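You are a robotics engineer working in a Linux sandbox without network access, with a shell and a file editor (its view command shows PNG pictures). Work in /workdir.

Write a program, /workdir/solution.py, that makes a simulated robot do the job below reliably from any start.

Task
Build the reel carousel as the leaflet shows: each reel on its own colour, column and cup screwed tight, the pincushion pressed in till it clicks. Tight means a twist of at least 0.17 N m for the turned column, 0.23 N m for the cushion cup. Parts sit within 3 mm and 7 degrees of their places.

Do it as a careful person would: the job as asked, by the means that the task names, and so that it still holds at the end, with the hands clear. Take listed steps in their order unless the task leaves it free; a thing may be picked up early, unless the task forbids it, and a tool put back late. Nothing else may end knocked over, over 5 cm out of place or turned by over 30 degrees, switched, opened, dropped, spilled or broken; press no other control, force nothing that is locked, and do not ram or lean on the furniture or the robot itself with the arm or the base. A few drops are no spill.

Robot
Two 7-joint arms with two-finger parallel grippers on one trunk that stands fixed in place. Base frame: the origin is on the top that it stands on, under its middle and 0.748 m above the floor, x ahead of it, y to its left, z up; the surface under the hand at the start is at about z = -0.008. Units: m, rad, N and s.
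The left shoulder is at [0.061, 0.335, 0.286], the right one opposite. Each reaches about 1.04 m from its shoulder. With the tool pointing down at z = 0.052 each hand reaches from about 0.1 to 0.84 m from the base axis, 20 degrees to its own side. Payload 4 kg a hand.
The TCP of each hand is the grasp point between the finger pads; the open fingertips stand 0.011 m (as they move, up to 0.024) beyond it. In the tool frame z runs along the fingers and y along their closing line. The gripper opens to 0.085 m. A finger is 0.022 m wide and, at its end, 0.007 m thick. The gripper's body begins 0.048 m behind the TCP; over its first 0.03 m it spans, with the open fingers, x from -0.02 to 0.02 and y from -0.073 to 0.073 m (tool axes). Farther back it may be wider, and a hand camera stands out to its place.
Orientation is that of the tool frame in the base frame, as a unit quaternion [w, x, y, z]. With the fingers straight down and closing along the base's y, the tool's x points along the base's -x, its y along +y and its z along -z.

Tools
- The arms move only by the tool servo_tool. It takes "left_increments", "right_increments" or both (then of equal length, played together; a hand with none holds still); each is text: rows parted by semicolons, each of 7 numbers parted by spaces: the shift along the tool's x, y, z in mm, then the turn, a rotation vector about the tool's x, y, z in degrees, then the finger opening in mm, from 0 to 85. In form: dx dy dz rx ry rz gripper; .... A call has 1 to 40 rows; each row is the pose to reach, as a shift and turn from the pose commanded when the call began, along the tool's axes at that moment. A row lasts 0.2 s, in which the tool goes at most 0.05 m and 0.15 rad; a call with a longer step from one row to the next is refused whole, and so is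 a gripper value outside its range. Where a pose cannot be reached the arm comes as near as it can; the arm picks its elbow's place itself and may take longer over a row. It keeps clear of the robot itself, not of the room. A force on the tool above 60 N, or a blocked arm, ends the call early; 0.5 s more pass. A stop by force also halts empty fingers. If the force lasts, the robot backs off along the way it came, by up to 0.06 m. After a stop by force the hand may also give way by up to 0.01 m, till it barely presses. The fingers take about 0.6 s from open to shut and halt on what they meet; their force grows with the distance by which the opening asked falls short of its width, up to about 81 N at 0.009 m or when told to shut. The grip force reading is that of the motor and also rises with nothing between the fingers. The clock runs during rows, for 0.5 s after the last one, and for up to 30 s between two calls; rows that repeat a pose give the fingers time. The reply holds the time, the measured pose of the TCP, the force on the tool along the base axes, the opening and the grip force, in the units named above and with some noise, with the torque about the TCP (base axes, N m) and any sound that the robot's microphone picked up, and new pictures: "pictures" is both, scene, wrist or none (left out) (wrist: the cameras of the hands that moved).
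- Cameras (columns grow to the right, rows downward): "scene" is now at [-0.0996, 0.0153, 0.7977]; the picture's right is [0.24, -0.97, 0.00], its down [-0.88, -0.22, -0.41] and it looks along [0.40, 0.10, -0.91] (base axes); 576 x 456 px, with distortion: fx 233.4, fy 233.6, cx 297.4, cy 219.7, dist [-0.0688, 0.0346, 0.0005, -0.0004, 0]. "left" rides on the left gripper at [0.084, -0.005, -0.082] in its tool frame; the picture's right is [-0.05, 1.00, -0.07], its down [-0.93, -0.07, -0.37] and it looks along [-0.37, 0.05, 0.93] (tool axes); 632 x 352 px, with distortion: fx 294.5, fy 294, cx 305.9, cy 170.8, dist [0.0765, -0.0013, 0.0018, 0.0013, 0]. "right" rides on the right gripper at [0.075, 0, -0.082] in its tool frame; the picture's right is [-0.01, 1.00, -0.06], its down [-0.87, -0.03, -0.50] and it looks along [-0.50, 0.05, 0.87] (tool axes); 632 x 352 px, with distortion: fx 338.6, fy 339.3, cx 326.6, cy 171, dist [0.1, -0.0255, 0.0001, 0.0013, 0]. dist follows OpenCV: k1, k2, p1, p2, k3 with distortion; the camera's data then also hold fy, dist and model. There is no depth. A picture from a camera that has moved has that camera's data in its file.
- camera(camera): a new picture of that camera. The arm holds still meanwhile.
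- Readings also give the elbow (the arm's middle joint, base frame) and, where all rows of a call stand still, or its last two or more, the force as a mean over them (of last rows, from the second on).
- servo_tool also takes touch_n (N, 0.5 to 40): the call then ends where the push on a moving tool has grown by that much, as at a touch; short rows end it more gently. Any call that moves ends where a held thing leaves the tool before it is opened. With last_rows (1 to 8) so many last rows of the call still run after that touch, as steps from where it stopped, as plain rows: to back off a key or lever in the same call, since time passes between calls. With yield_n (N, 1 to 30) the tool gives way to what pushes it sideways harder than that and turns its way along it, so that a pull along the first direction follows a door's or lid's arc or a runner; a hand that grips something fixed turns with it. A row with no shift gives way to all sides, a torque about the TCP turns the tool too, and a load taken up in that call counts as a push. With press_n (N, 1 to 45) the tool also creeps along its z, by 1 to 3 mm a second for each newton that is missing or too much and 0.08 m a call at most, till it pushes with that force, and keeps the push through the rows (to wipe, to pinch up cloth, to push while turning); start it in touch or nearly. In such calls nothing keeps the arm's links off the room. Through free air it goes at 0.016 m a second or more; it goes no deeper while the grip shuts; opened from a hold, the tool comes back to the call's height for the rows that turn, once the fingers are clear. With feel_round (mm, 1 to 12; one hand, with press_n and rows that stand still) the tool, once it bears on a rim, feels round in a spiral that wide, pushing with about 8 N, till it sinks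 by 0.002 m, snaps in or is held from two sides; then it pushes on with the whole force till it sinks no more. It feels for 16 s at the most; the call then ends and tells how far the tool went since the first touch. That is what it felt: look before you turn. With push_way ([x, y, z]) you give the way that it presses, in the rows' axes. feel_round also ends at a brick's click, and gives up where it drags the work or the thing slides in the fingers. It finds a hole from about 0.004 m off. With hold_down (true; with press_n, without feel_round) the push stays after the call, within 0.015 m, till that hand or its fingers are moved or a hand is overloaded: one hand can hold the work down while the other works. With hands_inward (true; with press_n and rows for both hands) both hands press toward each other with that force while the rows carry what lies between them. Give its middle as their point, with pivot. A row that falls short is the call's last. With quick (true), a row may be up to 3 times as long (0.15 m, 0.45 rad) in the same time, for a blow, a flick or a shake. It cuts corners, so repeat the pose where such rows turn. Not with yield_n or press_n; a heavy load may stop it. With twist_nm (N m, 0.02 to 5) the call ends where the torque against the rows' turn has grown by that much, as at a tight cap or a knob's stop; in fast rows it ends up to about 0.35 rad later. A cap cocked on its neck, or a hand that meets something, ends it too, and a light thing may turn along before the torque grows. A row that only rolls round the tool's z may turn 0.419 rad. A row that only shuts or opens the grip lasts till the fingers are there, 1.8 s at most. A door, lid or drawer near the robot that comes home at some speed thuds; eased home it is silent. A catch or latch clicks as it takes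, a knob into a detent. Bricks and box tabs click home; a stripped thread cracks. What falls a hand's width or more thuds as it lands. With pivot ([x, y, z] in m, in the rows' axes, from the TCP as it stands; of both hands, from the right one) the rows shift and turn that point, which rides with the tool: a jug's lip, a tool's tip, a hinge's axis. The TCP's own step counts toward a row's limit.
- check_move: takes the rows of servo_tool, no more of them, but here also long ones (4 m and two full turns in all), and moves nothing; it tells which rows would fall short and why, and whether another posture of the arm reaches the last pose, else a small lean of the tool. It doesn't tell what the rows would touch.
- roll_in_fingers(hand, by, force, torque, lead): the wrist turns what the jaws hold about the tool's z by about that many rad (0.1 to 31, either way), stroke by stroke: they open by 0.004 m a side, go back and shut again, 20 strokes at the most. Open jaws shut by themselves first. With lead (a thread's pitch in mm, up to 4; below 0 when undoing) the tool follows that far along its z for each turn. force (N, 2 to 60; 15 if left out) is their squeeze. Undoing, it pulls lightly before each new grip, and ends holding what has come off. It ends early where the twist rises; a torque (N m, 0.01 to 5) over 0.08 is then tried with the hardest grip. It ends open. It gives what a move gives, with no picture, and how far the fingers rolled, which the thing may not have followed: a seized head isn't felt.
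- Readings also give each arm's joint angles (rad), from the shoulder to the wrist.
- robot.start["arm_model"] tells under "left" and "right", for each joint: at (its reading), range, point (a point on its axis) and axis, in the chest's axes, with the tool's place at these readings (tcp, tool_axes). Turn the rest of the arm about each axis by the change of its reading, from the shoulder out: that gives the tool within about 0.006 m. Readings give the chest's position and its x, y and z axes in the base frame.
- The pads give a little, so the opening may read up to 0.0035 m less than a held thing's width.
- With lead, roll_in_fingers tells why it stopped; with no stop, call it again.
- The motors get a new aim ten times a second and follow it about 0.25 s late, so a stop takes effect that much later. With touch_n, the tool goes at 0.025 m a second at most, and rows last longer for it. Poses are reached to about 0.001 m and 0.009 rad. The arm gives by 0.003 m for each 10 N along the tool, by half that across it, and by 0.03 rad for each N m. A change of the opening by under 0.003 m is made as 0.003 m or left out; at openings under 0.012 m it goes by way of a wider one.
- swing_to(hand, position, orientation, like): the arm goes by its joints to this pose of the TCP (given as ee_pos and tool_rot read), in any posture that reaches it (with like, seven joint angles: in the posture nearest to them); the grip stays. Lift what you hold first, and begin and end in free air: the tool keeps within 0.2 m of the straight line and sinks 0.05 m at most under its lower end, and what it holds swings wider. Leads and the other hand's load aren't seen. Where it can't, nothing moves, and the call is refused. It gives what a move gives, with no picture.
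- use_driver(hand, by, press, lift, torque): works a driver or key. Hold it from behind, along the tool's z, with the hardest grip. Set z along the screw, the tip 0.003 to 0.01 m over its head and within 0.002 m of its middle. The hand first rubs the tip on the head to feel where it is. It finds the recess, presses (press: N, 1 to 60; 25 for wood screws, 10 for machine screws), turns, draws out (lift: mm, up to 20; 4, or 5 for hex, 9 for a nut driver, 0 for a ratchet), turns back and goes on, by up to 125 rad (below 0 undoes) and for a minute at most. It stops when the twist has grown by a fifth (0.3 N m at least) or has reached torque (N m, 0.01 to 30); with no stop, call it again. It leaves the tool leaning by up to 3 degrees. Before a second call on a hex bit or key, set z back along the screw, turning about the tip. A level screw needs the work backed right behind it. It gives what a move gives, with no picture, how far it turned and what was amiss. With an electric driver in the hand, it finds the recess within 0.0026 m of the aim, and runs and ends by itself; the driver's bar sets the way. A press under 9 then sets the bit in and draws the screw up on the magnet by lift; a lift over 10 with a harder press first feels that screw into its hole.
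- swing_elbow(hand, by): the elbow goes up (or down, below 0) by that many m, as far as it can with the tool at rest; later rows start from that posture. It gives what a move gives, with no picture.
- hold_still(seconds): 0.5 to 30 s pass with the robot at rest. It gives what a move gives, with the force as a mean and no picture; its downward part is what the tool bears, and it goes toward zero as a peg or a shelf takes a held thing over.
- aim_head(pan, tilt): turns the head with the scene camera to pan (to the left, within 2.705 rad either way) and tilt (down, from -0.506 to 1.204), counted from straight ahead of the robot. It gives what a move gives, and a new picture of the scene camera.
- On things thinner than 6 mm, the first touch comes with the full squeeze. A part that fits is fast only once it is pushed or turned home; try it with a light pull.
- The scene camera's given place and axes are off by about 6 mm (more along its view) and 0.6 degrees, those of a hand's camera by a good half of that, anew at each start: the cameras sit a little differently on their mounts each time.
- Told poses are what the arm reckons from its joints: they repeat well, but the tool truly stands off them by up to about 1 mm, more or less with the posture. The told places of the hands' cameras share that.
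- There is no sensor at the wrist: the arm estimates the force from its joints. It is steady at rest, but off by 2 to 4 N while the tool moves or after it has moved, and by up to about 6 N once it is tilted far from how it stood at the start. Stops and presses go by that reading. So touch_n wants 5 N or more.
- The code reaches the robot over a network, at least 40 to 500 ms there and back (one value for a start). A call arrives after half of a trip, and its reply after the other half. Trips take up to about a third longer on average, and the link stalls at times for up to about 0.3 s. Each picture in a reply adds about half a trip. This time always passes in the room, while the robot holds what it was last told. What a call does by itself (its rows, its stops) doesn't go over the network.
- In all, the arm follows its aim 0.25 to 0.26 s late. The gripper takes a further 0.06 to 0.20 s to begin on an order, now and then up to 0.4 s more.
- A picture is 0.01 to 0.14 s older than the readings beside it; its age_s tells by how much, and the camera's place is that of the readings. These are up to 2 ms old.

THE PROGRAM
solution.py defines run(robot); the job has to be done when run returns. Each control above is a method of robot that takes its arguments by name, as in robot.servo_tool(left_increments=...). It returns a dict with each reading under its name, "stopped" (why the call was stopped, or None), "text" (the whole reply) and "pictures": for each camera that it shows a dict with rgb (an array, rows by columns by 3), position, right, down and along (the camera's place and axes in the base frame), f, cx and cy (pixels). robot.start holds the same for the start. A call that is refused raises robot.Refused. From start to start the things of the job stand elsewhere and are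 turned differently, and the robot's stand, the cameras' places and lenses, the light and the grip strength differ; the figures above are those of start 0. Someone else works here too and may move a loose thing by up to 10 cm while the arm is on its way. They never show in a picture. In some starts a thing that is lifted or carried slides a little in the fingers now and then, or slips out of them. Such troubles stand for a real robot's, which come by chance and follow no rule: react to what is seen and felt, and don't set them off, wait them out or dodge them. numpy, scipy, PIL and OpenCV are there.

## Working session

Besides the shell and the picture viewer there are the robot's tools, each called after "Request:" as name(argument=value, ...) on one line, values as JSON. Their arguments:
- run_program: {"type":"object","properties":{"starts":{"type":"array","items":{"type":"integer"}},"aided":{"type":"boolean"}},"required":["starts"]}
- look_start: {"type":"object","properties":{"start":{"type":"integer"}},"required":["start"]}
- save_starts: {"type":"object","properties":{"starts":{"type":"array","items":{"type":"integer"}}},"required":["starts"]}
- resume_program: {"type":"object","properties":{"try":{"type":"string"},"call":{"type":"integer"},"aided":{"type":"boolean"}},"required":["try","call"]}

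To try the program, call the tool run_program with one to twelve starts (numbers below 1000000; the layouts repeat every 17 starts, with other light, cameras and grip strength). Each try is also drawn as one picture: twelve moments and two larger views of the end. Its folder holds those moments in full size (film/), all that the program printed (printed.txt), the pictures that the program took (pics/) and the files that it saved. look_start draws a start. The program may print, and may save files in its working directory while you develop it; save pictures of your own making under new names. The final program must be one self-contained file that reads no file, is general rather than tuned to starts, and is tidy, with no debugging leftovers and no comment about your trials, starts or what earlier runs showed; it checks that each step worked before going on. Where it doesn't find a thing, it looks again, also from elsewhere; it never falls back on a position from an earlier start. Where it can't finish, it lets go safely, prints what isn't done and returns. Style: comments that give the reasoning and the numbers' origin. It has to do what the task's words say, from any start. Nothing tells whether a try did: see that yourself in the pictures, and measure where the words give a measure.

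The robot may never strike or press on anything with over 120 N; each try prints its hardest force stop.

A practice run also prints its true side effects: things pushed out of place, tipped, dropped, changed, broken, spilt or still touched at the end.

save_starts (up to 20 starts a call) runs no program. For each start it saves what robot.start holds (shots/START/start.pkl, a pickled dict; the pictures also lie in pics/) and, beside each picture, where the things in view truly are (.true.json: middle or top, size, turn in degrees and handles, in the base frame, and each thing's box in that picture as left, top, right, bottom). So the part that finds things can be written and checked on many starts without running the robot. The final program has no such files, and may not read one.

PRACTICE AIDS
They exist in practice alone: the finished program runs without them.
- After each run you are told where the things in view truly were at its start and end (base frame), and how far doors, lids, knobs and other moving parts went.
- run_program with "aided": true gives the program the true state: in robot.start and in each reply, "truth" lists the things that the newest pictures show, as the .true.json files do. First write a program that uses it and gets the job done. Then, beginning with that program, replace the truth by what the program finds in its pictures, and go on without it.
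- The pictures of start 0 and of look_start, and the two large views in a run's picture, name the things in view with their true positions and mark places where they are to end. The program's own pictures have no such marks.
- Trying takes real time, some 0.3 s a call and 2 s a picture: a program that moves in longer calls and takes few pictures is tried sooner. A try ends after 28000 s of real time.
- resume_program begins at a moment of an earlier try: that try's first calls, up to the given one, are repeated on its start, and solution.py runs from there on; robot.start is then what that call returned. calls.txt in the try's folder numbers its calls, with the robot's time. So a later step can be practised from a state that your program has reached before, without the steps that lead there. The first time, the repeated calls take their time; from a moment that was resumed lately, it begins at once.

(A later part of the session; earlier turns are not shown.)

```bash
cd /workdir; cat dev/src/i_eyes.py dev/src/j_plan.py
```

```text
# ---------------------------------------------------------------- keeping track

# In the order in which they are told apart: what is found is left out of the next search.
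KIT = {HOLDER: 1, SHELF: 1, REEL: 6, COLUMN: 1, CUSHION: 1, CUP: 1, DOWEL: 6, THIMBLE: 2}
ANY_HEIGHT = np.diag([0.01, 0.01, 0.01, 0, 0, 0.1])[[0, 1, 2, 5]]


class Eyes:
    """Takes the pictures and keeps the list of parts true to them."""

    def __init__(self, link, room, mover, parts):
        self.link, self.room, self.mover, self.parts = link, room, mover, parts
        self.tints, self.stations, self.fallen = {}, [UP], set()
        self.base, self.discs, self.arm = None, None, None
        for middle in (np.zeros(3), *SHOULDER.values()):
            room.explain(middle, 0.06)

    def view(self, camera, reply):
        arm = self.mover.arms.get(camera)
        view = View(reply["pictures"][camera], arm.correction if arm else np.zeros(6))
        view.cover_balls(np.vstack([MAST] + [stand_balls(camera) if other is arm else other.balls()
                                             for other in self.mover.arms.values()]))
        if arm:
            view.cover_fingers(arm.at, arm.axes, min(arm.width, WIDE_OPEN), 1.5 * MM)
            self.stations.append(view.at)
            self.arm = arm
        view.find_table(self.tints.get(camera))
        self.tints.setdefault(camera, view.table_tint)
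        return view

    def picture(self, arm):
        return self.view(arm.hand, self.link.call("camera", camera=arm.hand))

    def overview(self, reply):
        view = self.view("scene", reply)
        self.room.carve(view, 2.0, 2)
        self.room.find_walls()
        self.room.rebuild()
        return view

    def turn_head(self, pan):
        return self.overview(self.link.call("aim_head", pan=pan, tilt=1.1))

    def look_at(self, target, distance, arm=None, wish=None, apart=0.4):
        """A view of the target: steep, cheap to reach and from a new side, or as wished.

        A wish is the hand's roll and lean, and how far off the picture's middle the target is.
        A side is new if the last views were taken from at least the angle apart away.
        """
        options = []
        for arm in [each for each in self.mover.arms.values() if arm in (None, each) and not each.dazzled]:
            own, now = bearing(target - SHOULDER[arm.hand]), arm.pose
            rolled = wrap(now.heading - bearing(now.wrist - SHOULDER[arm.hand]))
            for roll, lean in product(np.arange(-2.5, 2.6, 0.5), np.arange(-1.05, 0.8, 0.35)):
                axes = Pose(target, own + roll, lean).axes
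                for side, farther in product((0, -0.4, 0.4), (1, 1.25, 1.6)):
                    ray = axes @ arm.lens_axes @ unit(np.array([side, -0.1, 1]))
                    eye = target - farther * distance * ray
                    pose = Pose(eye - axes @ arm.lens_at, own + roll, lean)
                    if wish:
                        cost = np.abs(np.subtract((roll, lean, side), wish)) @ [1, 4, 1]
                    else:
                        cost = (4 * (1 + ray[2]) + abs(side) + 0.5 * abs(lean) + 0.15 * abs(roll - rolled)
                                + 2 * norm(pose.at - now.at) + 3 * bool(arm.load)
                                + 2.5 * apart * (norm(eye - self.stations[-4:]) < apart * distance).sum())
                    if ray[2] < -0.5 and pose.at[2] > self.room.floor + 0.12:
                        options.append((cost + 3 * farther, arm, pose, eye))
        gauges = {arm: self.mover.gauge(arm, WIDE_OPEN, arm.load) for arm in self.mover.arms.values()}
        body = np.vstack([MAST, *map(stand_balls, SIDE)])
        barred = []
        for _, arm, pose, eye in sorted(options, key=lambda option: option[0]):
            if len(barred) > 5 or any(norm(eye - other) < 0.08 for other in barred):
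                continue
            if gauges[arm](pose).min() > 0.02 and gap(rod(eye, target, 0.01, 14)[:-1], body) > 0:
                if not arm.load:
                    arm.opening = WIDE_OPEN
                try:
                    self.mover.travel(arm, pose)
                    return self.picture(arm)
                except NoWay:
                    barred.append(eye)
        raise NoWay("no camera can get a look at the place")

    def places(self, view, reach=0.56):
        """A fine grid over the stretch of table that the view shows well."""
        places = disc_of(min(reach, 0.9), 3 * MM) + [*view.at[:2], self.room.floor]
        rays = view.at - places
        places = places[(norm(rays) < np.minimum(reach, 1.8 * rays[:, 2]))
                        & self.room.top[self.room.index(places)]]
        return places[view.shows(view.project(places[:, None] + 0.01 * UP))[:, 0]]

    def spot_base(self):
        """The base as the head sees it, or a hand if the robot hides it from the head."""
        ahead = self.link.robot.start["head pan, tilt"][0]
        for view in chain(map(self.turn_head, (ahead, ahead - 0.6, ahead + 0.6)),
                          self.survey(0.5 * level(ahead), lambda cells: ~self.room.free[0][cells])):
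            places = self.places(view, 1.3)
            # The kit's size varies by some 8 %.
            found = [result for size in np.arange(0.91, 1.11, 0.03) * MM
                     for result in detect(view, BASE, size, places)]
            base, match, _ = best_of(found + [(None, 0, 0)])
            if match > 0.5:
                return base
        raise Trouble("the base is not to be seen")

    def go_round(self, arm, base):
        """Up to five very different views of the base, each with the base fitted to it alone."""
        sightings = []
        for distance, roll, lean, side in [(0.27, 2, 0, 0.4), (0.26, 1, -0.7, -0.4), (0.36, 0, 0.35, 0.4),
                                           (0.26, -1, -0.7, 0.4), (0.27, -2, 0, -0.4)]:
            with suppress(NoWay):
                view = self.look_at(base.middle, distance, arm, (roll, lean, side))
                guesses = [base.moved((base.middle - view.at) * k) for k in np.arange(-0.09, 0.1, 0.015)]
                guess = best_of(slide(view, guess, disc_of(0.03, 0.002)) for guess in guesses)[0]
                seen = fit(view, fit(view, guess, ANY_HEIGHT), ANY_HEIGHT)
                if Outline(view, seen).match() > 0.5:
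                    sightings.append((view, seen))
        return sightings

    def get_ready(self):
        """Finds the base, calibrates both hands' cameras and takes stock of the parts."""
        self.parts[:] = [self.spot_base()]
        self.update_room()
        sightings = [self.go_round(arm, self.parts[0]) for arm in self.mover.arms.values()]
        if max(map(len, sightings)) < 4:
            raise Trouble("the hands' cameras don't see enough of the base")
        base, corrections = calibrate(sightings)
        views = [view for view, _ in sum(sightings, [])]
        if min(Outline(view, base).match() for view in views) < 0.6:
            raise Trouble("the views of the base don't agree")
        for arm, correction in zip(self.mover.arms.values(), corrections):
            arm.correction = correction
        self.base, self.parts[:], self.room.floor = base, [base], base.foot[2]
        colours = np.nanmedian([disc_colours(view, base) for view in views], 0)
        self.discs = name_colours(colours, list(THREADS))
        for view in reversed(views):
            self.notice(view)

    def update_room(self):
        for row in cylinders_of(self.parts):
            self.room.explain(row[:3], max(row[6], row[7] * norm(row[3:5])))
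        self.room.rebuild()

    def others(self, part):
        loads = [arm.load.carried(arm.at, arm.axes) for arm in self.mover.arms.values() if arm.load]
        return [other for other in self.parts if other is not part] + loads

    def missing(self, kind):
        return KIT[kind] - sum(part.kind is kind for part in self.others(None))

    def loose(self, *kinds):
        return [part for part in self.parts if part.kind in kinds and not part.seated]

    def forget(self, part):
        """The holder and the dowels in it are found, and doubted, as one."""
        group = self.loose(HOLDER) + [dowel for dowel in self.loose(DOWEL) if dowel.plumb]
        gone = group if part in group else [part]
        self.parts[:] = [other for other in self.parts if other not in gone]

    def notice(self, view):
        """Forgets the parts that have gone from their places, and adds those that are new."""
        for holder in self.loose(HOLDER):
            if norm(holder.middle - view.at) < 0.5 and bareness(view, holder).max() > 0.6:
                self.forget(holder)
        for part in self.loose(*KIT):
            screens = self.others(part)
            if norm(part.middle - view.at) > 0.5 or Outline(view, part, screens).share < 0.7:
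                continue
            match = slide(view, part, disc_of(0.004, 0.001), screens)[1]
            if match < 0.22:
                self.forget(part)
            elif part.kind is REEL and match > 0.5:
                part.thread.extend(thread_colours(view, part, screens))
        wanted = [kind for kind in KIT if self.missing(kind) > 0]
        places = self.places(view) if wanted else None
        for kind in wanted:
            if kind is not DOWEL or DOWEL in self.fallen:
                self.admit(view, detect(view, kind, self.base.size, places, self.others(None),
                                        kind in self.fallen))
        self.room.carve(view, 0.5, 3)
        self.update_room()

    def admit(self, view, found):
        for part, match, score in sorted(found, key=lambda result: -result[1] ** 2 * result[2]):
            # A thimble mirrors the table, so its outline is the faintest.
            sure = match * score > (0.33 if part.kind in (THIMBLE, COLUMN, HOLDER) else 0.42)
            if sure and stands_apart(part, self.parts) and self.missing(part.kind) > 0:
                part.glimpsed = part.kind in self.fallen
                self.add(view, part)

    def add(self, view, part):
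        if part.kind is REEL:
            part.thread = list(thread_colours(view, part, self.parts))
        if part.kind is SHELF:
            part.become(turn_to_pegs(view, part, self.parts))
        part.seated = False
        part.doubtful = part.tilt > 0.01 and not (part.kind in (DOWEL, REEL) and abs(part.axis[2]) < 0.01)
        self.parts.append(part)
        if part.kind is HOLDER:
            # The dowels that are not elsewhere are in the slots that show them best.
            self.forget(part)
            dowels = sorted(dowels_in(part), key=lambda dowel: -Outline(view, dowel, [part]).match())
            self.parts += [part] + dowels[:self.missing(DOWEL)]

    def survey(self, focus, promise=lambda cells: 1):
        """Yields views of the table, from the focus outward, where its cells promise most."""
        cells = self.room.cells[::6, ::6][(self.room.top & (self.room.distances[..., 5] > 0))[::6, ::6]]
        cells = np.c_[cells, np.full(len(cells), self.room.floor)]
        cells = cells[np.minimum(*(norm(cells - shoulder) for shoulder in SHOULDER.values())) < 0.8]
        nearness = np.exp(-(norm(cells[:, None] - cells) / 0.1) ** 2)
        hope = promise(self.room.index(cells)) / (1 + (norm((cells - focus)[:, :2]) / 0.3) ** 3)
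        for _ in range(14):
            best = (nearness @ hope).argmax()
            hope *= 1 - 0.7 * nearness[best]
            with suppress(NoWay):
                view = self.look_at(cells[best], 0.36)
                # A part counts as seen only with all of it in the picture.
                whole = view.shows(view.project(cells[:, None] + 0.04 * level(around(6)) + 0.02 * UP))
                hope[whole.all(1) & (norm(cells - view.at) < 0.52)] *= 0.06
                self.room.carve(view, 0.5, 3)
                self.update_room()
                yield view

    def search(self, kinds, focus):
        """Looks over the table till no part of these kinds is missing; tells whether it got there."""
        views = self.survey(focus)
        while any(map(self.missing, kinds)):
            view = next(views, None)
            if view is None:
                return False
            self.notice(view)
        return True

    def confirm(self, view, part):
        """Measures a loose part anew in a close view; forgets it if it isn't there."""
        screens = self.others(part)
        near = settle(view, part, 0.003, [0], screens)
        far = settle(view, part, 0.01, unknown_turns(part), screens)
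        # A chance match has to be much better than that at the known place to count.
        seen, match = best_of((pose, Outline(view, pose, screens).match() - doubt)
                              for pose, doubt in ((near, 0), (far, 0.1)))
        if match > (0.33 if part.kind is THIMBLE else 0.42):
            part.become(seen)
        else:
            self.forget(part)
        self.notice(view)
        if part not in self.parts:
            raise Trouble(f"the {part.kind.name} is not where it was")

    def examine(self, part):
        """Makes sure how a fallen part rests: one view can mistake that, two from far apart hardly."""
        views, known = [self.look_at(part.middle, 0.22, apart=0.7) for _ in range(2)], self.others(part)
        seen, match = best_of(
            triangulate(pair, [part] + guess_poses(pair[0], part.kind, part.size, [part.middle], known),
                        known, self.room.floor) for pair in permutations(views))
        self.parts.remove(part)
        if match < 0.3:
            raise Trouble(f"two views of the {part.kind.name} don't agree")
        part.become(come_to_rest(seen, known, self.room.floor))
        part.glimpsed = False
        self.room.widen(part.balls())
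        self.add(views[0], part)

    def rummage(self, kind, focus, seats):
        """Looks for a fallen part, also on and against the others, where it may lie anyhow.

        Its height is not known there, so two views have to agree on it.
        """
        wanted, sightings = self.missing(kind), []
        for _ in range(3):
            view = self.look_at(focus, 0.28)
            # The fallen part itself may cover much of the base.
            with suppress(Trouble):
                self.sight_base(view)
            self.notice(view)
            if self.missing(kind) < wanted:
                return
            anchors = []
            for point in np.vstack([part.balls()[:, :3] for part in self.parts]):
                point[2] = max(point[2], self.room.floor + 0.015) + kind.radius * MM / 2
                if (norm((point - focus)[:2]) < 0.16 and view.shows(view.project(point[None]))[0]
                        and all(norm((point - other) * [1, 1, 1.5]) > 0.055 for other in anchors)):
                    anchors.append(point)
            guesses = guess_poses(view, kind, self.base.size, anchors, self.parts)
            slots = [dowel for holder in self.loose(HOLDER) for dowel in dowels_in(holder) if kind is DOWEL]
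< truncated lines 286-287 >
... + slots]
            sightings.append((view, guesses))
            results = [triangulate([first, second], guesses, self.parts, self.room.floor)
                       for (first, guesses), (second, _) in permutations(sightings, 2) if view in (first, second)]
            part, match = best_of([(None, 0)] + results)
            if match > 0.44:
                self.add(view, come_to_rest(part, self.parts, self.room.floor))
                return

    def shift_base(self, seen):
        """What sits on the base goes along with it."""
        for part in self.parts:
            if part.seated:
                part.become(part.held(self.base.foot, self.base.axes).carried(seen.foot, seen.axes))
        self.base.become(seen)

    def sight_base(self, view):
        """Measures the base anew, if enough of it shows."""
        screens = self.others(self.base)
        if Outline(view, self.base, screens).share > 0.15:
            seen = settle(view, self.base, 0.008, np.arange(-0.12, 0.13, 0.04), screens)
            if Outline(view, seen, screens).match() < 0.55:
                self.find_base()
                raise Trouble("the base was not where it had been")
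            self.shift_base(seen)

    def find_base(self):
        """Finds the base after it may have been moved or turned far."""
        base, before, screens = self.base, copy(self.base), [part for part in self.parts if part.seated]
        for _ in range(3):
            view, results = self.look_at(base.middle, 0.34, self.arm), []
            for turn in unknown_turns(base):
                self.shift_base(before.turned(turn))
                results.append(slide(view, base, disc_of(0.11, 0.0025), screens))
            self.shift_base(best_of(results)[0])
            self.shift_base(settle(view, base, 0.004, [-0.04, 0, 0.04], screens))
            if Outline(view, base, screens).match() < 0.5:
                self.shift_base(before)
            elif Outline(view, base).share > 0.7:
                self.update_room()
                # Its outline is the same after each sixth of a turn; the colours tell which.
                apart = unlikeness(disc_colours(view, base, self.others(base)), self.discs)
                sixth = np.argmin([np.nansum(np.sqrt(np.roll(apart, -k, 0).diagonal())) for k in range(6)])
                return self.shift_base(base.turned(around(6)[sixth]))
        raise Trouble("the base is not to be seen")

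    def sight_seated(self, view, part, seat):
        """The part as it shows on or over its seat; None if it isn't there."""
        screens = self.others(part)
        if part.kind is SHELF:
            seat = turn_to_pegs(view, seat, screens)
        shifts = spread(disc_of(0.002, MM), UP, range(-2, 30))
        seen, match = slide(view, seat, shifts, screens, 0.12 * (shifts[:, 2] > 2.5 * MM))
        # The slim parts show less well, but they are checked by touch too.
        if match < (0.35 if part.kind in (COLUMN, DOWEL, THIMBLE) else 0.48):
            return None
        return fit(view, seen, ANY_HEIGHT * [[0.02], [0.02], [0.05], [1]], screens)

    def sight_load(self, view, arm):
        """Measures how the held part sits in the fingers.

        The jaws centre it, so it can only have slid along the pads, and most likely downward.
        """
        part, ahead = arm.load.carried(arm.at, arm.axes), level(arm.pose.heading)
        if Outline(view, part, self.parts).share > 0.3:
            shifts = disc_of(0.012, 0.0007, [ahead, UP])
            doubts = (np.minimum(50 * norm(shifts), 0.12) + 20 * abs(shifts @ ahead)
                      + np.maximum(40 * shifts[:, 2], -4 * shifts[:, 2]))
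            part = slide(view, part, shifts, self.parts, doubts)[0]
        freedom = np.array([[*ahead * 0.1 * MM, 0, 0, 0], [0, 0, 0, *part.axis * 0.05]])
        part = fit(view, part, freedom, self.parts)
        arm.load.become(part.held(arm.at, arm.axes))
        if part.kind is REEL:
            arm.load.thread.extend(thread_colours(view, part, self.parts))


# ---------------------------------------------------------------- choosing grips

def grasp_on(part, heading, lean):
    """The pose that has the part's axis 10 mm in from the pads' ends, or as near as its
    surroundings let the pads' lower corner come."""
    width, standing, lying = part.kind.grip
    if part.upright:
        centre, lowest = part.point(0, 0, standing + 8), part.point(0, 0, standing)[2]
    else:
        centre, lowest = part.point(0, 0, lying), part.bottom + 2 * MM
    tip, down = fingertip(width * part.size), Pose(centre, heading, lean).axes[:, 2]
    at = centre - (tip - 0.01) * down
    corner = at[2] + tip * down[2] - 0.011 * abs(np.sin(lean))
    return Pose(at + max(lowest - corner, 0) * UP, heading, lean)


def placing(load, seat, heading):
    """The pose that sets the held part on the seat; a shelf's pegs decide the heading."""
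    lean = wrap(np.arctan2(seat.axis @ level(heading), seat.axis[2]) - np.arctan2(load.axis[0], -load.axis[2]))
    if load.kind is SHELF and seat.seated:
        pegs = bearing(Pose(seat.foot, heading, lean).axes @ load.axes[:, 0])
        heading += wrap(2 * (seat.yaw - pegs)) / 2
    return Pose(seat.middle - Pose(seat.foot, heading, lean).axes @ load.middle, heading, lean)


def opening_for(part):
    return part.kind.grip[0] * part.size + 12 * MM


def headroom(part):
    """How far over its grasp the fingertips are well clear of the part."""
    if not part.upright:
        return (2 * part.kind.radius + 25) * part.size
    return max(part.kind.height - part.kind.grip[1] + 25, 50) * part.size


def cheapest(options):
    return min(options, key=lambda option: option[0])


class Planner:
    """Weighs poses: one point of cost is worth about 20 degrees of lean, or a 7 mm gap."""

    HEADINGS = around(24)
    DETOUR = 5

    def __init__(self, room, mover, parts):
        self.room, self.mover, self.parts = room, mover, parts
        self.failures = []

    def strain(self, arm, gauge, pose, rise):
        cost = 1.5 * arm.dazzled
        for stage in (pose, pose.shifted(rise * UP)):
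            least, slack = gauge(stage).min(), posture(arm.hand, stage).slack
            if least < -0.01 or slack < 0.1:
                return np.inf
            cost += (max(0.014 - least, 0) / 0.007) ** 2 + 4 * max(0.45 - slack, 0)
        for other, failed in self.failures:
            if other is arm and norm(failed.at - pose.at) < 0.03:
                cost += 2.5 * np.exp(-np.sum((failed.axes - pose.axes) ** 2) / 1.5)
        return cost

    def joined_to(self, seat):
        return [part for part in self.parts if part.kind not in (BASE, HOLDER)
                and cylinder_gap(seat.balls(), part.cylinders()) < MM]

    def gauge_at(self, arm, seat):
        """The gauge for a hand at a part that sits here, without the parts that carry it."""
        return self.mover.gauge(arm, opening_for(seat), skip=self.joined_to(seat))

    def stroke(self, arm, seat):
        """The first heading and the length of the longest clockwise turn of the hand over a seat."""
        gauge, own = self.gauge_at(arm, seat), bearing(seat.foot - SHOULDER[arm.hand])
        headings = own + np.arange(-2.4, 2.41, 0.1)
        runs = ndimage.label([gauge(grasp_on(seat, heading, 0.0)).min() > 0.012 for heading in headings])[0]
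        if not runs.any():
            return own, 0.0
        longest = headings[runs == np.bincount(runs)[1:].argmax() + 1]
        # Toward the ends of the wrist's range the arm swings its elbow out.
        longest = np.sort(longest[np.argsort(abs(longest - own))[:36]])
        return longest[-1], longest[-1] - longest[0]

    def way_in(self, arm, load, seat):
        """The cost and the pose of setting the load on the seat."""
        if seat.seated and load.doubtful:
            return np.inf, None
        headings = self.HEADINGS if seat.plumb else bearing(seat.axis) + around(2)
        poses, extra = [placing(load, seat, heading) for heading in headings], 0
        if seat.seated and load.kind in TIGHT:
            # A thread is started by rolling the wrist, so the part has to be on the tool's axis.
            first, length = self.stroke(arm, seat)
            poses, extra = [placing(load, seat, first)], 0.7 * (3.5 - length)
            if abs(poses[0].lean) > 0.06 or norm(load.foot[:2]) > 3 * MM or length < 0.8:
                return np.inf, None
        gauge, rise = self.gauge_at(arm, seat), headroom(seat)
        own = bearing(seat.foot - SHOULDER[arm.hand])
        screens = cylinders_of(part for part in self.parts if norm((part.foot - seat.foot)[:2]) > 0.02)
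        spots = seat.point(0, 0, seat.kind.height) + 0.012 * level(around(4))

        def cost(pose):
            # The hand's camera should see the seat from above it, past the column or the cushion.
            blind = hidden(spots, pose.at + rise * UP + pose.axes @ arm.lens_at, screens).mean()
            return self.strain(arm, gauge, pose, rise) + 0.1 * abs(wrap(pose.heading - own)) + 2 * blind

        return cheapest((cost(pose) + extra, pose) for pose in poses)

    def push(self, arm, part):
        """The cost, the arm and the pose of having the shut fingertips on the part's top."""
        gauge, now = self.mover.gauge(arm, 0.0, skip=self.joined_to(part)), arm.pose
        top = part.point(0, 0, part.kind.height)
        poses = [Pose(top, now.heading + turn, lean) for turn in around(12) for lean in (0, -0.3, 0.3)]
        poses = [pose.shifted(-fingertip(0) * pose.axes[:, 2]) for pose in poses]
        return cheapest((self.strain(arm, gauge, pose, 0.03) + 8 * abs(pose.lean) + 2 * norm(pose.at - now.at)
                         + 0.2 * abs(wrap(pose.heading - now.heading)), arm, pose) for pose in poses)

    def grips(self, part):
        """The part and poses to take it with, in groups that leave it alike in the fingers."""
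        if part.kind is SHELF and part.plumb:
            return [(part, [grasp_on(part, heading + turn, lean) for turn in (0, np.pi)])
                    for heading in self.HEADINGS[:12] for lean in np.arange(-0.75, 0.76, 0.25)]
        if part.plumb:
            return [(part, [grasp_on(part, heading, lean) for heading in self.HEADINGS])
                    for lean in np.arange(-1, 0.81, 0.2)]
        # The jaws have to close across its axis.
        ends = [part] + [part.moved(np.zeros(3), turn_by(np.pi * part.axes[:, 1]))] * (part.kind in (DOWEL, REEL))
        return [(end, [grasp_on(end, bearing(side * end.axis), side * lean)]) for end in ends
                for side in (1, -1) for lean in [*np.arange(-1.05, 1.1, 0.15), end.tilt]]

    def transfer(self, part, goal):
        """The cost of taking the part straight to the goal, the arm, the pose and the part as taken."""
        options = []
        for arm in self.mover.arms.values():
            gauge, now = self.mover.gauge(arm, opening_for(part)), arm.pose
            for end, poses in self.grips(part):
                cost, pose = cheapest((self.strain(arm, gauge, pose, headroom(part)) + norm(pose.at - now.at)
                                       + 0.1 * abs(wrap(pose.heading - now.heading)), pose) for pose in poses)
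                # The lean that is needed is best shared out between taking and setting down.
                later = placing(end.held(pose.at, pose.axes), goal, 0.0).lean * goal.plumb
                options.append((cost + 1.5 * abs(pose.lean + later), arm, pose, end))
        best = np.inf, None, None, part
        for cost, arm, pose, end in sorted(options, key=lambda option: option[0]):
            if cost < best[0] - 0.2:
                cost += self.way_in(arm, end.held(pose.at, pose.axes), goal)[0]
                best = cheapest([best, (cost, arm, pose, end)])
        return best

    def spots(self, part, seat):
        """The costs and places of some roomy spots on the table, on the way to the seat."""
        cells = self.room.cells[::5, ::5][self.room.top[::5, ::5]]
        spots = np.c_[cells, np.full(len(cells), self.room.floor)]
        awkward = np.min([abs(norm((spots - shoulder)[:, :2]) - 0.46) for shoulder in SHOULDER.values()], 0)
        costs = (2 * norm(spots - part.foot) + norm(spots - seat.foot)
                 + 20 * np.maximum(np.maximum(0.15 - spots[:, 0], awkward - 0.15), 0))
        cylinders, options, chosen = cylinders_of(self.parts), [], []
        for k in np.argsort(costs)[:500]:
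            ball = np.r_[spots[k] + 0.01 * UP, part.kind.radius * part.size][None]
            room = min(cylinder_gap(ball, cylinders), self.room.thing_gap(ball),
                       self.room.wall_gap(ball) - 0.03)
            if room > 0.012:
                options.append((costs[k] + 40 * max(0.07 - room, 0), k))
        for cost, k in sorted(options):
            if all(norm(spots[k] - other) > 0.09 for _, other in chosen):
                chosen.append((cost, spots[k]))
        return chosen[:10]

    def onward(self, part, seat, way_to):
        """Where the part goes next, and what way_to gives for that goal after the cost.

        If not to its seat, it goes to the table for a new grip: upright if possible, else on
        its side, turned so that it can be stood up from there.
        """
        best = *way_to(seat), seat
        if best[0] > self.DETOUR:
            spots, cylinders = self.spots(part, seat), cylinders_of(self.parts)
            upright = resting(part.kind, part.size, 0)
            stops = [(cost, upright.moved(spot), seat) for cost, spot in spots]
            stops += [(cost + 2 * self.DETOUR, resting(part.kind, part.size, tilt, yaw).moved(spot),
                       upright.moved(spot)) for tilt in part.kind.tilts if 0 < tilt < min(part.tilt + 0.1, 2)
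                      for cost, spot in spots[:3] for yaw in around(6)]
            for cost, stop, after in stops:
                if cost + self.DETOUR < best[0] - 2 and cylinder_gap(stop.balls(), cylinders) > 0.01:
                    more, *way = way_to(stop)
                    cost += self.DETOUR + more
                    if cost < best[0] - 1:
                        best = cheapest([best, (cost + min(self.transfer(stop, after)[0], 50), *way, stop)])
        if best[0] == np.inf:
            raise Trouble(f"there is no room to handle the {part.kind.name}")
        return best[1:]

    def grasp(self, part, seat):
        """The arm and the pose to take the part with, so that it can go on to its seat."""
        self.parts.remove(part)
        arm, pose, end, _ = self.onward(part, seat, lambda goal: self.transfer(part, goal))
        # A part that no hand can get at is left out of the list, and so is looked for anew.
        self.parts.append(part)
        part.become(end)
        return arm, pose

    def delivery(self, arm, seat):
        """The pose and the goal to set the arm's load down at."""
        part = arm.load.carried(arm.at, arm.axes)
        return self.onward(part, seat, lambda goal: self.way_in(arm, arm.load, goal))
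```

```bash
cd /workdir; cat dev/src/a_head.py dev/src/b_robot.py dev/src/c_parts.py dev/src/d_view.py
```

```text
"""Builds the reel carousel in the leaflet's order.

Column, six dowels, six reels, thimble shelf, cushion cup, pincushion, two thimbles.

Every part is a solid of revolution, so one outline model serves to find it, to measure
it and to keep the hand clear of it. The hand cameras are calibrated on the carousel's
base, which also gives the table's height and the kit's size. Each part is looked at just
before it is gripped, looked at in the fingers, set in by feel and looked at in its place.
Lengths are in m, angles in rad and forces in N, unless a comment says mm.
"""
from collections import namedtuple
from contextlib import suppress
from copy import copy
from itertools import chain, permutations, product

import cv2
import numpy as np
from scipy import ndimage
from scipy.optimize import least_squares, linear_sum_assignment
from scipy.spatial.transform import Rotation

MM = 0.001
UP = np.array([0.0, 0.0, 1.0])


class Trouble(Exception):
    """A step did not work; it may be tried again after a new look."""


class NoWay(Trouble):
    """No free route leads to a pose; nothing has moved."""


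def wrap(angle):
    return (angle + np.pi) % (2 * np.pi) - np.pi


def norm(v):
    return np.sqrt((v * v).sum(-1))


def unit(v):
    return v / np.maximum(norm(v), 1e-12)[..., None]


def level(angle):
    """The level unit vector(s) at this bearing."""
    return np.stack([np.cos(angle), np.sin(angle), np.zeros_like(angle)], -1)


def bearing(v):
    return float(np.arctan2(v[1], v[0]))


def turn_y(angle):
    c, s = np.cos(angle), np.sin(angle)
    return np.array([[c, 0, s], [0, 1, 0], [-s, 0, c]])


def turn_z(angle):
    c, s = np.cos(angle), np.sin(angle)
    return np.array([[c, -s, 0], [s, c, 0], [0, 0, 1]])


def turn_by(vector):
    return cv2.Rodrigues(np.asarray(vector, float))[0]


def around(count):
    return np.arange(count) * (2 * np.pi / count)


# ---------------------------------------------------------------- the robot's build

SIDE = {"left": 1, "right": -1}
# From robot.start["arm_model"]: shoulder, elbow and wrist are as good as points, and the
# right arm mirrors the left one.
SHOULDER = {hand: np.array([0.06, 0.33 * side, 0.286]) for hand, side in SIDE.items()}
UPPER_ARM, FOREARM, WRIST_TO_TCP = 0.4208, 0.3144, 0.3095
WIDE_OPEN = 85 * MM


class Pose(namedtuple("Pose", "at heading lean")):
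    """A tool pose whose jaws close along a level line.

    heading is the bearing of the camera's side of the hand; lean tips the wrist that way.
    """

    @property
    def axes(self):
        return turn_z(self.heading) @ turn_y(self.lean) * [1, -1, -1]

    @property
    def wrist(self):
        return self.at - WRIST_TO_TCP * self.axes[:, 2]

    def shifted(self, by):
        return self._replace(at=self.at + by)


Posture = namedtuple("Posture", "elbow slack joints")


def posture(hand, pose):
    """The elbow-up posture for a pose; slack is how far (rad) its joints stay from trouble."""
    reach, side = pose.wrist - SHOULDER[hand], SIDE[hand]
    span, swing = np.clip(norm(reach), 0.12, UPPER_ARM + FOREARM - 1e-4), bearing(reach)
    bend = np.arccos((span**2 - UPPER_ARM**2 - FOREARM**2) / (2 * UPPER_ARM * FOREARM))
    pitch = np.arctan2(norm(reach[:2]), reach[2]) - np.arcsin(FOREARM * np.sin(bend) / span)
    elbow = SHOULDER[hand] + UPPER_ARM * turn_z(swing) @ turn_y(pitch)[:, 2]
    rest = (turn_z(swing) @ turn_y(pitch + bend)).T @ pose.axes
    twist, nod = np.arctan2(rest[1, 2], rest[0, 2]), np.arccos(np.clip(rest[2, 2], -1, 1))
    roll = wrap(swing - pose.heading)
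    roll += wrap(np.arctan2(-rest[2, 1], rest[2, 0]) - roll)
    # The joints end at 2.53 (elbow), 2.04 (nod) and 3.05 (swing, roll). A straight elbow or
    # wrist is singular, and a forearm twisted past 2.2 is about to flip the wrist over.
    # Inward, the arm can swing no farther than to the mast.
    slack = min(2 * (2.53 - bend), bend - 0.2, 2.04 - nod, nod - 0.1,
                3.05 - max(abs(roll), side * swing), 2.2 - abs(twist), 2.2 + side * swing)
    return Posture(elbow, slack, np.array([-side * swing, pitch, 0, bend, side * twist, nod, side * roll]))


def fingertip(opening):
    """How far the tips stand beyond the TCP: they swing on 57 mm links, from 11 to 24 mm."""
    return np.sqrt(0.057**2 - (opening / 2 - 0.006) ** 2) - 0.0328


def hand_balls(opening):
    """The hand as balls (x, y, z, radius) in the tool frame, from side views of it, in mm."""
    half, tip, part = opening / 2 / MM, fingertip(opening) / MM, opening / WIDE_OPEN
    side = [(x, half + 3.5, tip - 4, 4) for x in (-8, 0, 8)]
    side += [(x, half + 7, tip - up, 6.5) for x in (-5, 5) for up in (12, 23, 34)]
    side += [(0, half + 8 + 10 * part, tip - 48, 13), (0, 36 + 22 * part, -48, 17),
             (0, 48 + 10 * part, -72, 19), (0, 18, -70, 22),
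             (78, 8, -101, 24), (58, 25, -152, 24)]
    middle = [(-43, 0, -101, 21)] + [(0, 0, -back, 43) for back in (128, 170, 215, 260)]
    return np.vstack([side, np.multiply(side, [1, -1, 1, 1]), middle]) * MM


def rod(start, end, radius, count):
    return np.c_[np.linspace(start, end, count), np.full(count, radius)]


def placed(balls, at, axes):
    return np.c_[at + balls[:, :3] @ axes.T, balls[:, 3]]


def gap(balls, others):
    """The least distance between two sets of balls."""
    apart = norm(balls[:, None, :3] - others[None, :, :3])
    return (apart - balls[:, None, 3] - others[None, :, 3]).min()


def corner_gap(beside, above):
    """The distance from a solid, below 0 inside it, given those from its side and its top."""
    return np.hypot(np.maximum(beside, 0), np.maximum(above, 0)) + np.minimum(np.maximum(beside, above), 0)


def stand_balls(hand):
    top = SHOULDER[hand]
    return np.vstack([rod(top * [1, 1, 0], top, 0.049, 14), np.r_[top, 0.07]])


# The camera mast as the hand cameras show it: pedestal, foot plate and backward leaning pole.
MAST = np.vstack([rod([0, 0, 0], [0, 0, 0.06], 0.05, 4),
                  rod([-0.06, 0, 0.1], [0.06, 0, 0.1], 0.03, 7),
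                  rod([0, 0, 0.12], [-0.2, 0, 0.75], 0.028, 24),
                  [-0.13, 0, 0.8, 0.08]])


# ---------------------------------------------------------------- the kit

class Kind:
    """A part's shape in mm, at the kit's nominal size; z runs up from the middle of its foot.

    profile: (radius, z) corners of the turned body. pegs: (x, profile) of further bodies.
    marks: (x, y, radius, z) of holes and painted discs. frame: corners of a flat top.
    bulk: (x, radius, z, z) cylinders that enclose it. blobs: (x, z, radius) of patches that
    show its material from above. grip: its width between the pads, the z of the pads' ends
    when it stands, and the z of their middle when it lies. tilts: the degrees from upright at
    which it rests on the table, the usual way first.
    """

    def __init__(self, name, material, profile, blobs, grip=None, marks=(), pegs=(), frame=(),
                 bulk=None, tilts=(0,)):
        self.name, self.material, self.grip, self.marks = name, material, grip, marks
        self.tilts = np.radians(tilts)
        self.blobs, self.frame = np.array(blobs, float), np.array(frame, float)
        self.bulk = np.array(bulk or [(0, max(profile)[0], 0, profile[-1][1])], float)
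        self.radius, self.height = self.bulk[:, [1, 3]].max(0)
        self.solids, core = [], []
        for x, body in [(0, profile), *pegs] if profile else pegs:
            corners = np.array([(0, body[0][1]), *body, (0, body[-1][1])], float)
            self.solids.append((x, corners, unit(np.diff(corners, axis=0)[:, ::-1] * [1, -1])))
            for low, high in zip(corners[1:-2], corners[2:-1]):
                cuts = np.linspace(low, high, int(abs(high[0] - low[0]) / 2) + 2)
                core += [(x, 0, (a[1] + b[1]) / 2, *UP, min(a[0], b[0]) - 0.2, (b[1] - a[1]) / 2 - 0.1)
                         for a, b in zip(cuts, cuts[1:])]
        # Cylinders just inside the surface: they tell what the part hides of itself.
        self.core = np.reshape(core, (-1, 8))


# The shapes are measured on close pictures. The whole kit is larger or smaller by one
# factor, which the calibration finds.
HOLES = 66 * level(around(6))
SLOTS = 40 * (np.arange(6) - 2.5)
PEGS = (42, -42)
BASE = Kind("base", "wood", [(89, 0), (91.9, 3.5), (91.9, 20), (90.1, 22)], [(0, 22, 92)],
            pegs=[(0, [(3.7, 22), (3, 34)])], marks=[(x, y, 20.85, 22) for x, y, _ in HOLES],
            bulk=[(0, 92, 0, 22), (0, 4, 22, 34)])
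HOLDER = Kind("dowel holder", "brown", [], [(x, 24, 25) for x in SLOTS],
              frame=[(125, 25, 24), (-125, 25, 24), (-125, -25, 24), (125, -25, 24)],
              pegs=[(x, [(4, 24), (4, 70)]) for x in SLOTS], bulk=[(x, 30, 0, 24) for x in SLOTS])
COLUMN = Kind("column", "wood", [(18, 0), (18, 14), (11.7, 22), (13.5, 31), (13.5, 74), (11, 83),
                                 (16, 89), (16, 94.7)], [(0, z, 14) for z in range(10, 91, 20)],
              grip=(32, 76, 54), pegs=[(0, [(3.6, 94.7), (3.4, 123.7)])], marks=[(0, 0, 4.5, 0)],
              bulk=[(0, 18, 0, 18), (0, 16, 0, 95), (0, 3.5, 0, 124)], tilts=(90, 0))
DOWEL = Kind("dowel", "wood", [(4, 0.4), (3.9, 63.6)], [(0, z, 4) for z in range(4, 61, 14)],
             grip=(8, 40, 48), tilts=(90, 0))
REEL = Kind("reel", "wood", [(15.8, 0.6), (15.8, 2), (15.2, 3.5), (15.2, 39), (16, 40.5), (16, 42)],
            [(0, 42, 16)], grip=(32, 16, 24), marks=[(0, 0, 4.9, 0), (0, 0, 4.9, 42)], tilts=(0, 90))
SHELF = Kind("shelf", "wood", [(55.5, 0), (55.5, 7.5)], [(0, 8, 56)], grip=(28, 10, 0),
             pegs=[(0, [(13.8, 8), (13.8, 20)])] + [(x, [(6.2, 8), (6, 18), (4.2, 22)]) for x in PEGS],
             marks=[(0, 0, 4.4, 20), (0, 0, 4.4, 0)],
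             bulk=[(0, 56, 0, 8), (0, 14, 0, 20)] + [(x, 6.5, 0, 22) for x in PEGS])
CUP = Kind("cup", "brown", [(14, 0), (14, 6), (20.3, 11), (20.7, 26.2)], [(0, 20, 21)], grip=(42, 7, 19),
           marks=[(0, 0, 16.6, 26.2), (0, 0, 4, 0)], bulk=[(0, 14, 0, 11), (0, 20.7, 11, 26.2)],
           tilts=(0, 60, 90, 180))
CUSHION = Kind("pincushion", "red", [(16.5, 0), (16.5, 8), (22.2, 12), (23.4, 19), (22.3, 26),
                                     (19.2, 31), (10, 34.5), (1, 35.4)], [(0, 20, 23.4)], grip=(47, 12, 21),
               bulk=[(0, 16.5, 0, 32), (0, 23.4, 13, 26), (0, 8, 0, 35.4)], tilts=(0, 59, 90, 125, 180))
THIMBLE = Kind("thimble", "steel", [(10, 0), (8.4, 18), (7, 24)], [(0, 23, 7)], grip=(18.5, 3, 12),
               tilts=(0, 95, 180))


class Part:
    """A thing of the kit: the middle of its foot, its axes (z up its length) and m per mm."""

    def __init__(self, kind, foot, axes, size):
        self.kind, self.foot, self.axes, self.size = kind, foot, axes, size
        # glimpsed: it may rest anyhow, and only one view has shown how. doubtful: its tilt, or its
        # place in the fingers, is too unsure to aim it at a seat. felt: the hand took it right home.
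        self.glimpsed = self.doubtful = self.seated = self.felt = self.tight = self.checked = False
        self.thread = []

    @property
    def axis(self):
        return self.axes[:, 2]

    @property
    def yaw(self):
        return bearing(self.axes[:, 0])

    @property
    def upright(self):
        return self.axis[2] > 0.7

    @property
    def plumb(self):
        return abs(self.axis[2]) > 0.99

    @property
    def tilt(self):
        return np.arccos(np.clip(self.axis[2], -1, 1))

    @property
    def middle(self):
        return self.point(0, 0, self.kind.height / 2)

    @property
    def bottom(self):
        rows = self.cylinders()
        return (rows[:, 2] - rows[:, 6] * norm(rows[:, 3:5]) - rows[:, 7] * abs(rows[:, 5])).min()

    def point(self, x, y, z):
        return self.foot + self.axes @ [x, y, z] * self.size

    def world(self, points):
        return self.foot + points @ self.axes.T * self.size

    def local(self, points):
        return (points - self.foot) @ self.axes / self.size

    def become(self, other):
        self.foot, self.axes = other.foot, other.axes

    def moved(self, shift, turn=np.eye(3)):
        """A copy, turned about its middle and shifted."""
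        return self.carried(self.middle + shift - turn @ self.middle, turn)

    def turned(self, angle):
        return self.moved(np.zeros(3), turn_z(angle))

    def spun(self, angle):
        return self.moved(np.zeros(3), turn_by(self.axis * angle))

    def carried(self, at, axes):
        """A copy in the base frame of a part that is given in this tool frame."""
        twin = copy(self)
        twin.foot, twin.axes = at + axes @ self.foot, axes @ self.axes
        return twin

    def held(self, at, axes):
        """A copy in this tool frame."""
        return self.carried(-axes.T @ at, axes.T)

    def cylinders(self):
        """Rows of middle, axis, radius and half height."""
        x, radius, low, high = self.kind.bulk.T
        middles = self.world(np.c_[x, 0 * x, (low + high) / 2])
        return np.c_[middles, np.tile(self.axis, (len(x), 1)), radius * self.size,
                     (high - low) / 2 * self.size]

    def balls(self):
        """Small balls round the rims of its cylinders."""
        rims = [radius * level(around(6 + int(radius / 4))) + [x, 0, z]
                for x, radius, low, high in self.kind.bulk for z in (low, (low + high) / 2, high)]
        points = self.world(np.vstack(rims))
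        return np.c_[points, np.full(len(points), MM)]


def resting(kind, size, tilt, yaw=0.0):
    """A part that rests on the level of the origin, with its middle over it."""
    part = Part(kind, np.zeros(3), turn_z(yaw) @ turn_y(tilt), size)
    return part.moved(-part.middle * [1, 1, 0] - part.bottom * UP)


def cylinders_of(parts):
    return np.vstack([np.zeros((0, 8))] + [part.cylinders() for part in parts])


def cylinder_gap(balls, cylinders):
    offset = balls[:, None, :3] - cylinders[:, :3]
    along = (offset * cylinders[:, 3:6]).sum(-1)
    out = np.sqrt(np.maximum((offset**2).sum(-1) - along**2, 0)) - cylinders[:, 6]
    past = np.abs(along) - cylinders[:, 7]
    return (corner_gap(out, past) - balls[:, 3:]).min(initial=1.0)


# ---------------------------------------------------------------- pictures

# A channel this bright is clipped, and so says nothing about the colour.
WHITE = 250


class Camera:
    """A pinhole with OpenCV's distortion, at a place and with axes (right, down, along)."""

    def __init__(self, lens, at, axes):
        self.lens, self.at, self.axes = lens, at, axes
        self.height, self.width = lens["rgb"].shape[:2]

    def project(self, points):
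        """Pixels (column, row); far outside the picture for what the lens cannot see."""
        lens = self.lens
        q = (points - self.at) @ self.axes
        depth = np.maximum(q[..., 2], 1e-4)
        x, y = q[..., 0] / depth, q[..., 1] / depth
        k1, k2, p1, p2, k3 = lens.get("dist", np.zeros(5))
        # Beyond the picture's corners the polynomial folds back, so it is held there.
        r2 = np.minimum(x * x + y * y, 0.3 * (self.width**2 + self.height**2) / lens["f"] ** 2)
        gain = 1 + r2 * (k1 + r2 * (k2 + r2 * k3)) + np.clip(2 * (p1 * y + p2 * x), -0.1, 0.1)
        return np.stack([lens["f"] * (x * gain + p2 * r2) + lens["cx"],
                         lens.get("fy", lens["f"]) * (y * gain + p1 * r2) + lens["cy"]], -1)


class View(Camera):
    """One picture, and how far each pixel sees before the robot itself is in the way."""

    def __init__(self, picture, correction):
        axes = np.c_[picture["right"], picture["down"], picture["along"]]
        self.told = np.array(picture["position"]), Rotation.from_matrix(axes).as_matrix()
        super().__init__(picture, *self.told)
        self.correct(correction)
        self.image = cv2.GaussianBlur(np.float32(picture["rgb"]), (0, 0), 0.7)
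        # Ratios of the channels hardly change with shade or exposure.
        logs = np.log(cv2.GaussianBlur(self.image, (0, 0), 0.7) + 8)
        self.tint = np.ascontiguousarray(logs[..., ::2] - logs[..., 1:2])
        self.light = logs.mean(-1)
        self.depth = np.full((self.height, self.width), np.inf, np.float32)
        # Edge directions as doubled angles, of length one where the edge is well above the noise.
        dy, dx = np.gradient(self.image, axis=(0, 1))
        xx, xy, yy = (cv2.GaussianBlur((a * b).sum(-1), (0, 0), 0.8)
                      for a, b in ((dx, dx), (dx, dy), (dy, dy)))
        self.noise = max(float(np.sqrt(np.percentile(xx + yy, 30))), 1.2)
        self.grain = np.dstack([xx - yy, 2 * xy]) / (xx + yy + 6 * self.noise**2)[..., None]

    def correct(self, correction):
        """Shifts and turns the camera, in its own axes, from where it was told to be."""
        at, axes = self.told
        self.at, self.axes = at + axes @ correction[:3], axes @ turn_by(correction[3:])

    def cover(self, points, image, value=0.0):
        """Paints the convex body with these corners into an image."""
        pixels = np.clip(self.project(points[(points - self.at) @ self.axes[:, 2] > 0.01]), -3000, 3000)
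        if len(pixels):
            cv2.fillConvexPoly(image, cv2.convexHull(np.int32(pixels.round())), value)

    def cover_balls(self, balls):
        spokes, balls = level(around(10)), balls[np.argsort(-norm(balls[:, :3] - self.at))]
        for ball in balls[(balls[:, :3] - self.at) @ self.axes[:, 2] > 2 * balls[:, 3]]:
            ray = unit(ball[:3] - self.at)
            across = unit(np.cross(ray, self.axes[:, 0]))
            self.cover(ball[:3] + 1.15 * ball[3] * spokes @ [across, np.cross(ray, across), ray],
                       self.depth, norm(ball[:3] - self.at) - ball[3] / 2)

    def cover_fingers(self, at, axes, opening, margin):
        half, tip = opening / 2, fingertip(opening)
        pad = [(0.011, half - margin, tip + margin), (0.011, half + 0.008 + margin, tip + margin),
               (0.011, half + 0.013 + margin, tip - 0.005), (0.011, half - margin, tip - 0.04),
               (0.011, half + 0.014 + margin, tip - 0.04)]
        links = [(0.019, half + 0.002, tip - 0.036), (0.014, half + 0.033, tip - 0.036),
                 (0.019, 0.008, -0.06), (0.019, 0.075, -0.06)]
        for body in (pad, links):
            for side in (-1, 1):
                corners = [(s * (x + margin), side * y, z) for x, y, z in body for s in (-1, 1)]
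                self.cover(at + np.array(corners) @ axes.T, self.depth)

    def sample(self, image, pixels, method=cv2.INTER_LINEAR):
        """The image's values at these pixels, zero outside."""
        shape = pixels.shape[:-1] + image.shape[2:]
        if not pixels.size:
            return np.zeros(shape, image.dtype)
        rows = np.float32(np.clip(pixels, -9, 3000)).reshape(-1, pixels.shape[-2], 2)
        return np.concatenate([cv2.remap(image, rows[first:first + 30000], None, method)
                               for first in range(0, len(rows), 30000)]).reshape(shape)

    @property
    def clear(self):
        return np.uint8(self.depth == np.inf)

    def shows(self, pixels):
        return self.sample(self.depth, pixels, cv2.INTER_NEAREST) == np.inf

    def find_table(self, tint=None):
        """Marks the table's pixels, and takes colours as relative to the table's from here on.

        Without a tint from an earlier picture of the same camera, the table is the
        commonest greenish colour on the plane in front of the robot.
        """
        x, y = np.meshgrid(np.arange(0.05, 0.5, 0.01), np.arange(-0.7, 0.7, 0.01))
        pixels = self.project(np.stack([x, y, 0 * x], -1))
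        if tint is None:
            tints = self.sample(self.tint, pixels)[self.shows(pixels)]
            some = tints[:: len(tints) // 200 + 1]
            votes = (norm(some[:, None] - tints) < 0.05).sum(1)
            tint = some[(votes * np.where(some[:, 0] < -0.04, 1, 0.1)).argmax()]
        near = (norm(self.tint - tint) < 0.09) & (self.clear > 0)
        enough = near.sum() > 2000
        self.table_tint = np.median(self.tint[near], 0) if enough else tint
        self.tint -= self.table_tint
        self.light -= np.median(self.light[near] if enough else self.light)
        table = np.uint8((norm(self.tint) < 0.09) & (self.light > -0.7) & (self.image.min(-1) < WHITE))
        self.table = cv2.medianBlur(table & self.clear, 3)
        self.colour = np.dstack([self.tint, self.light])
```

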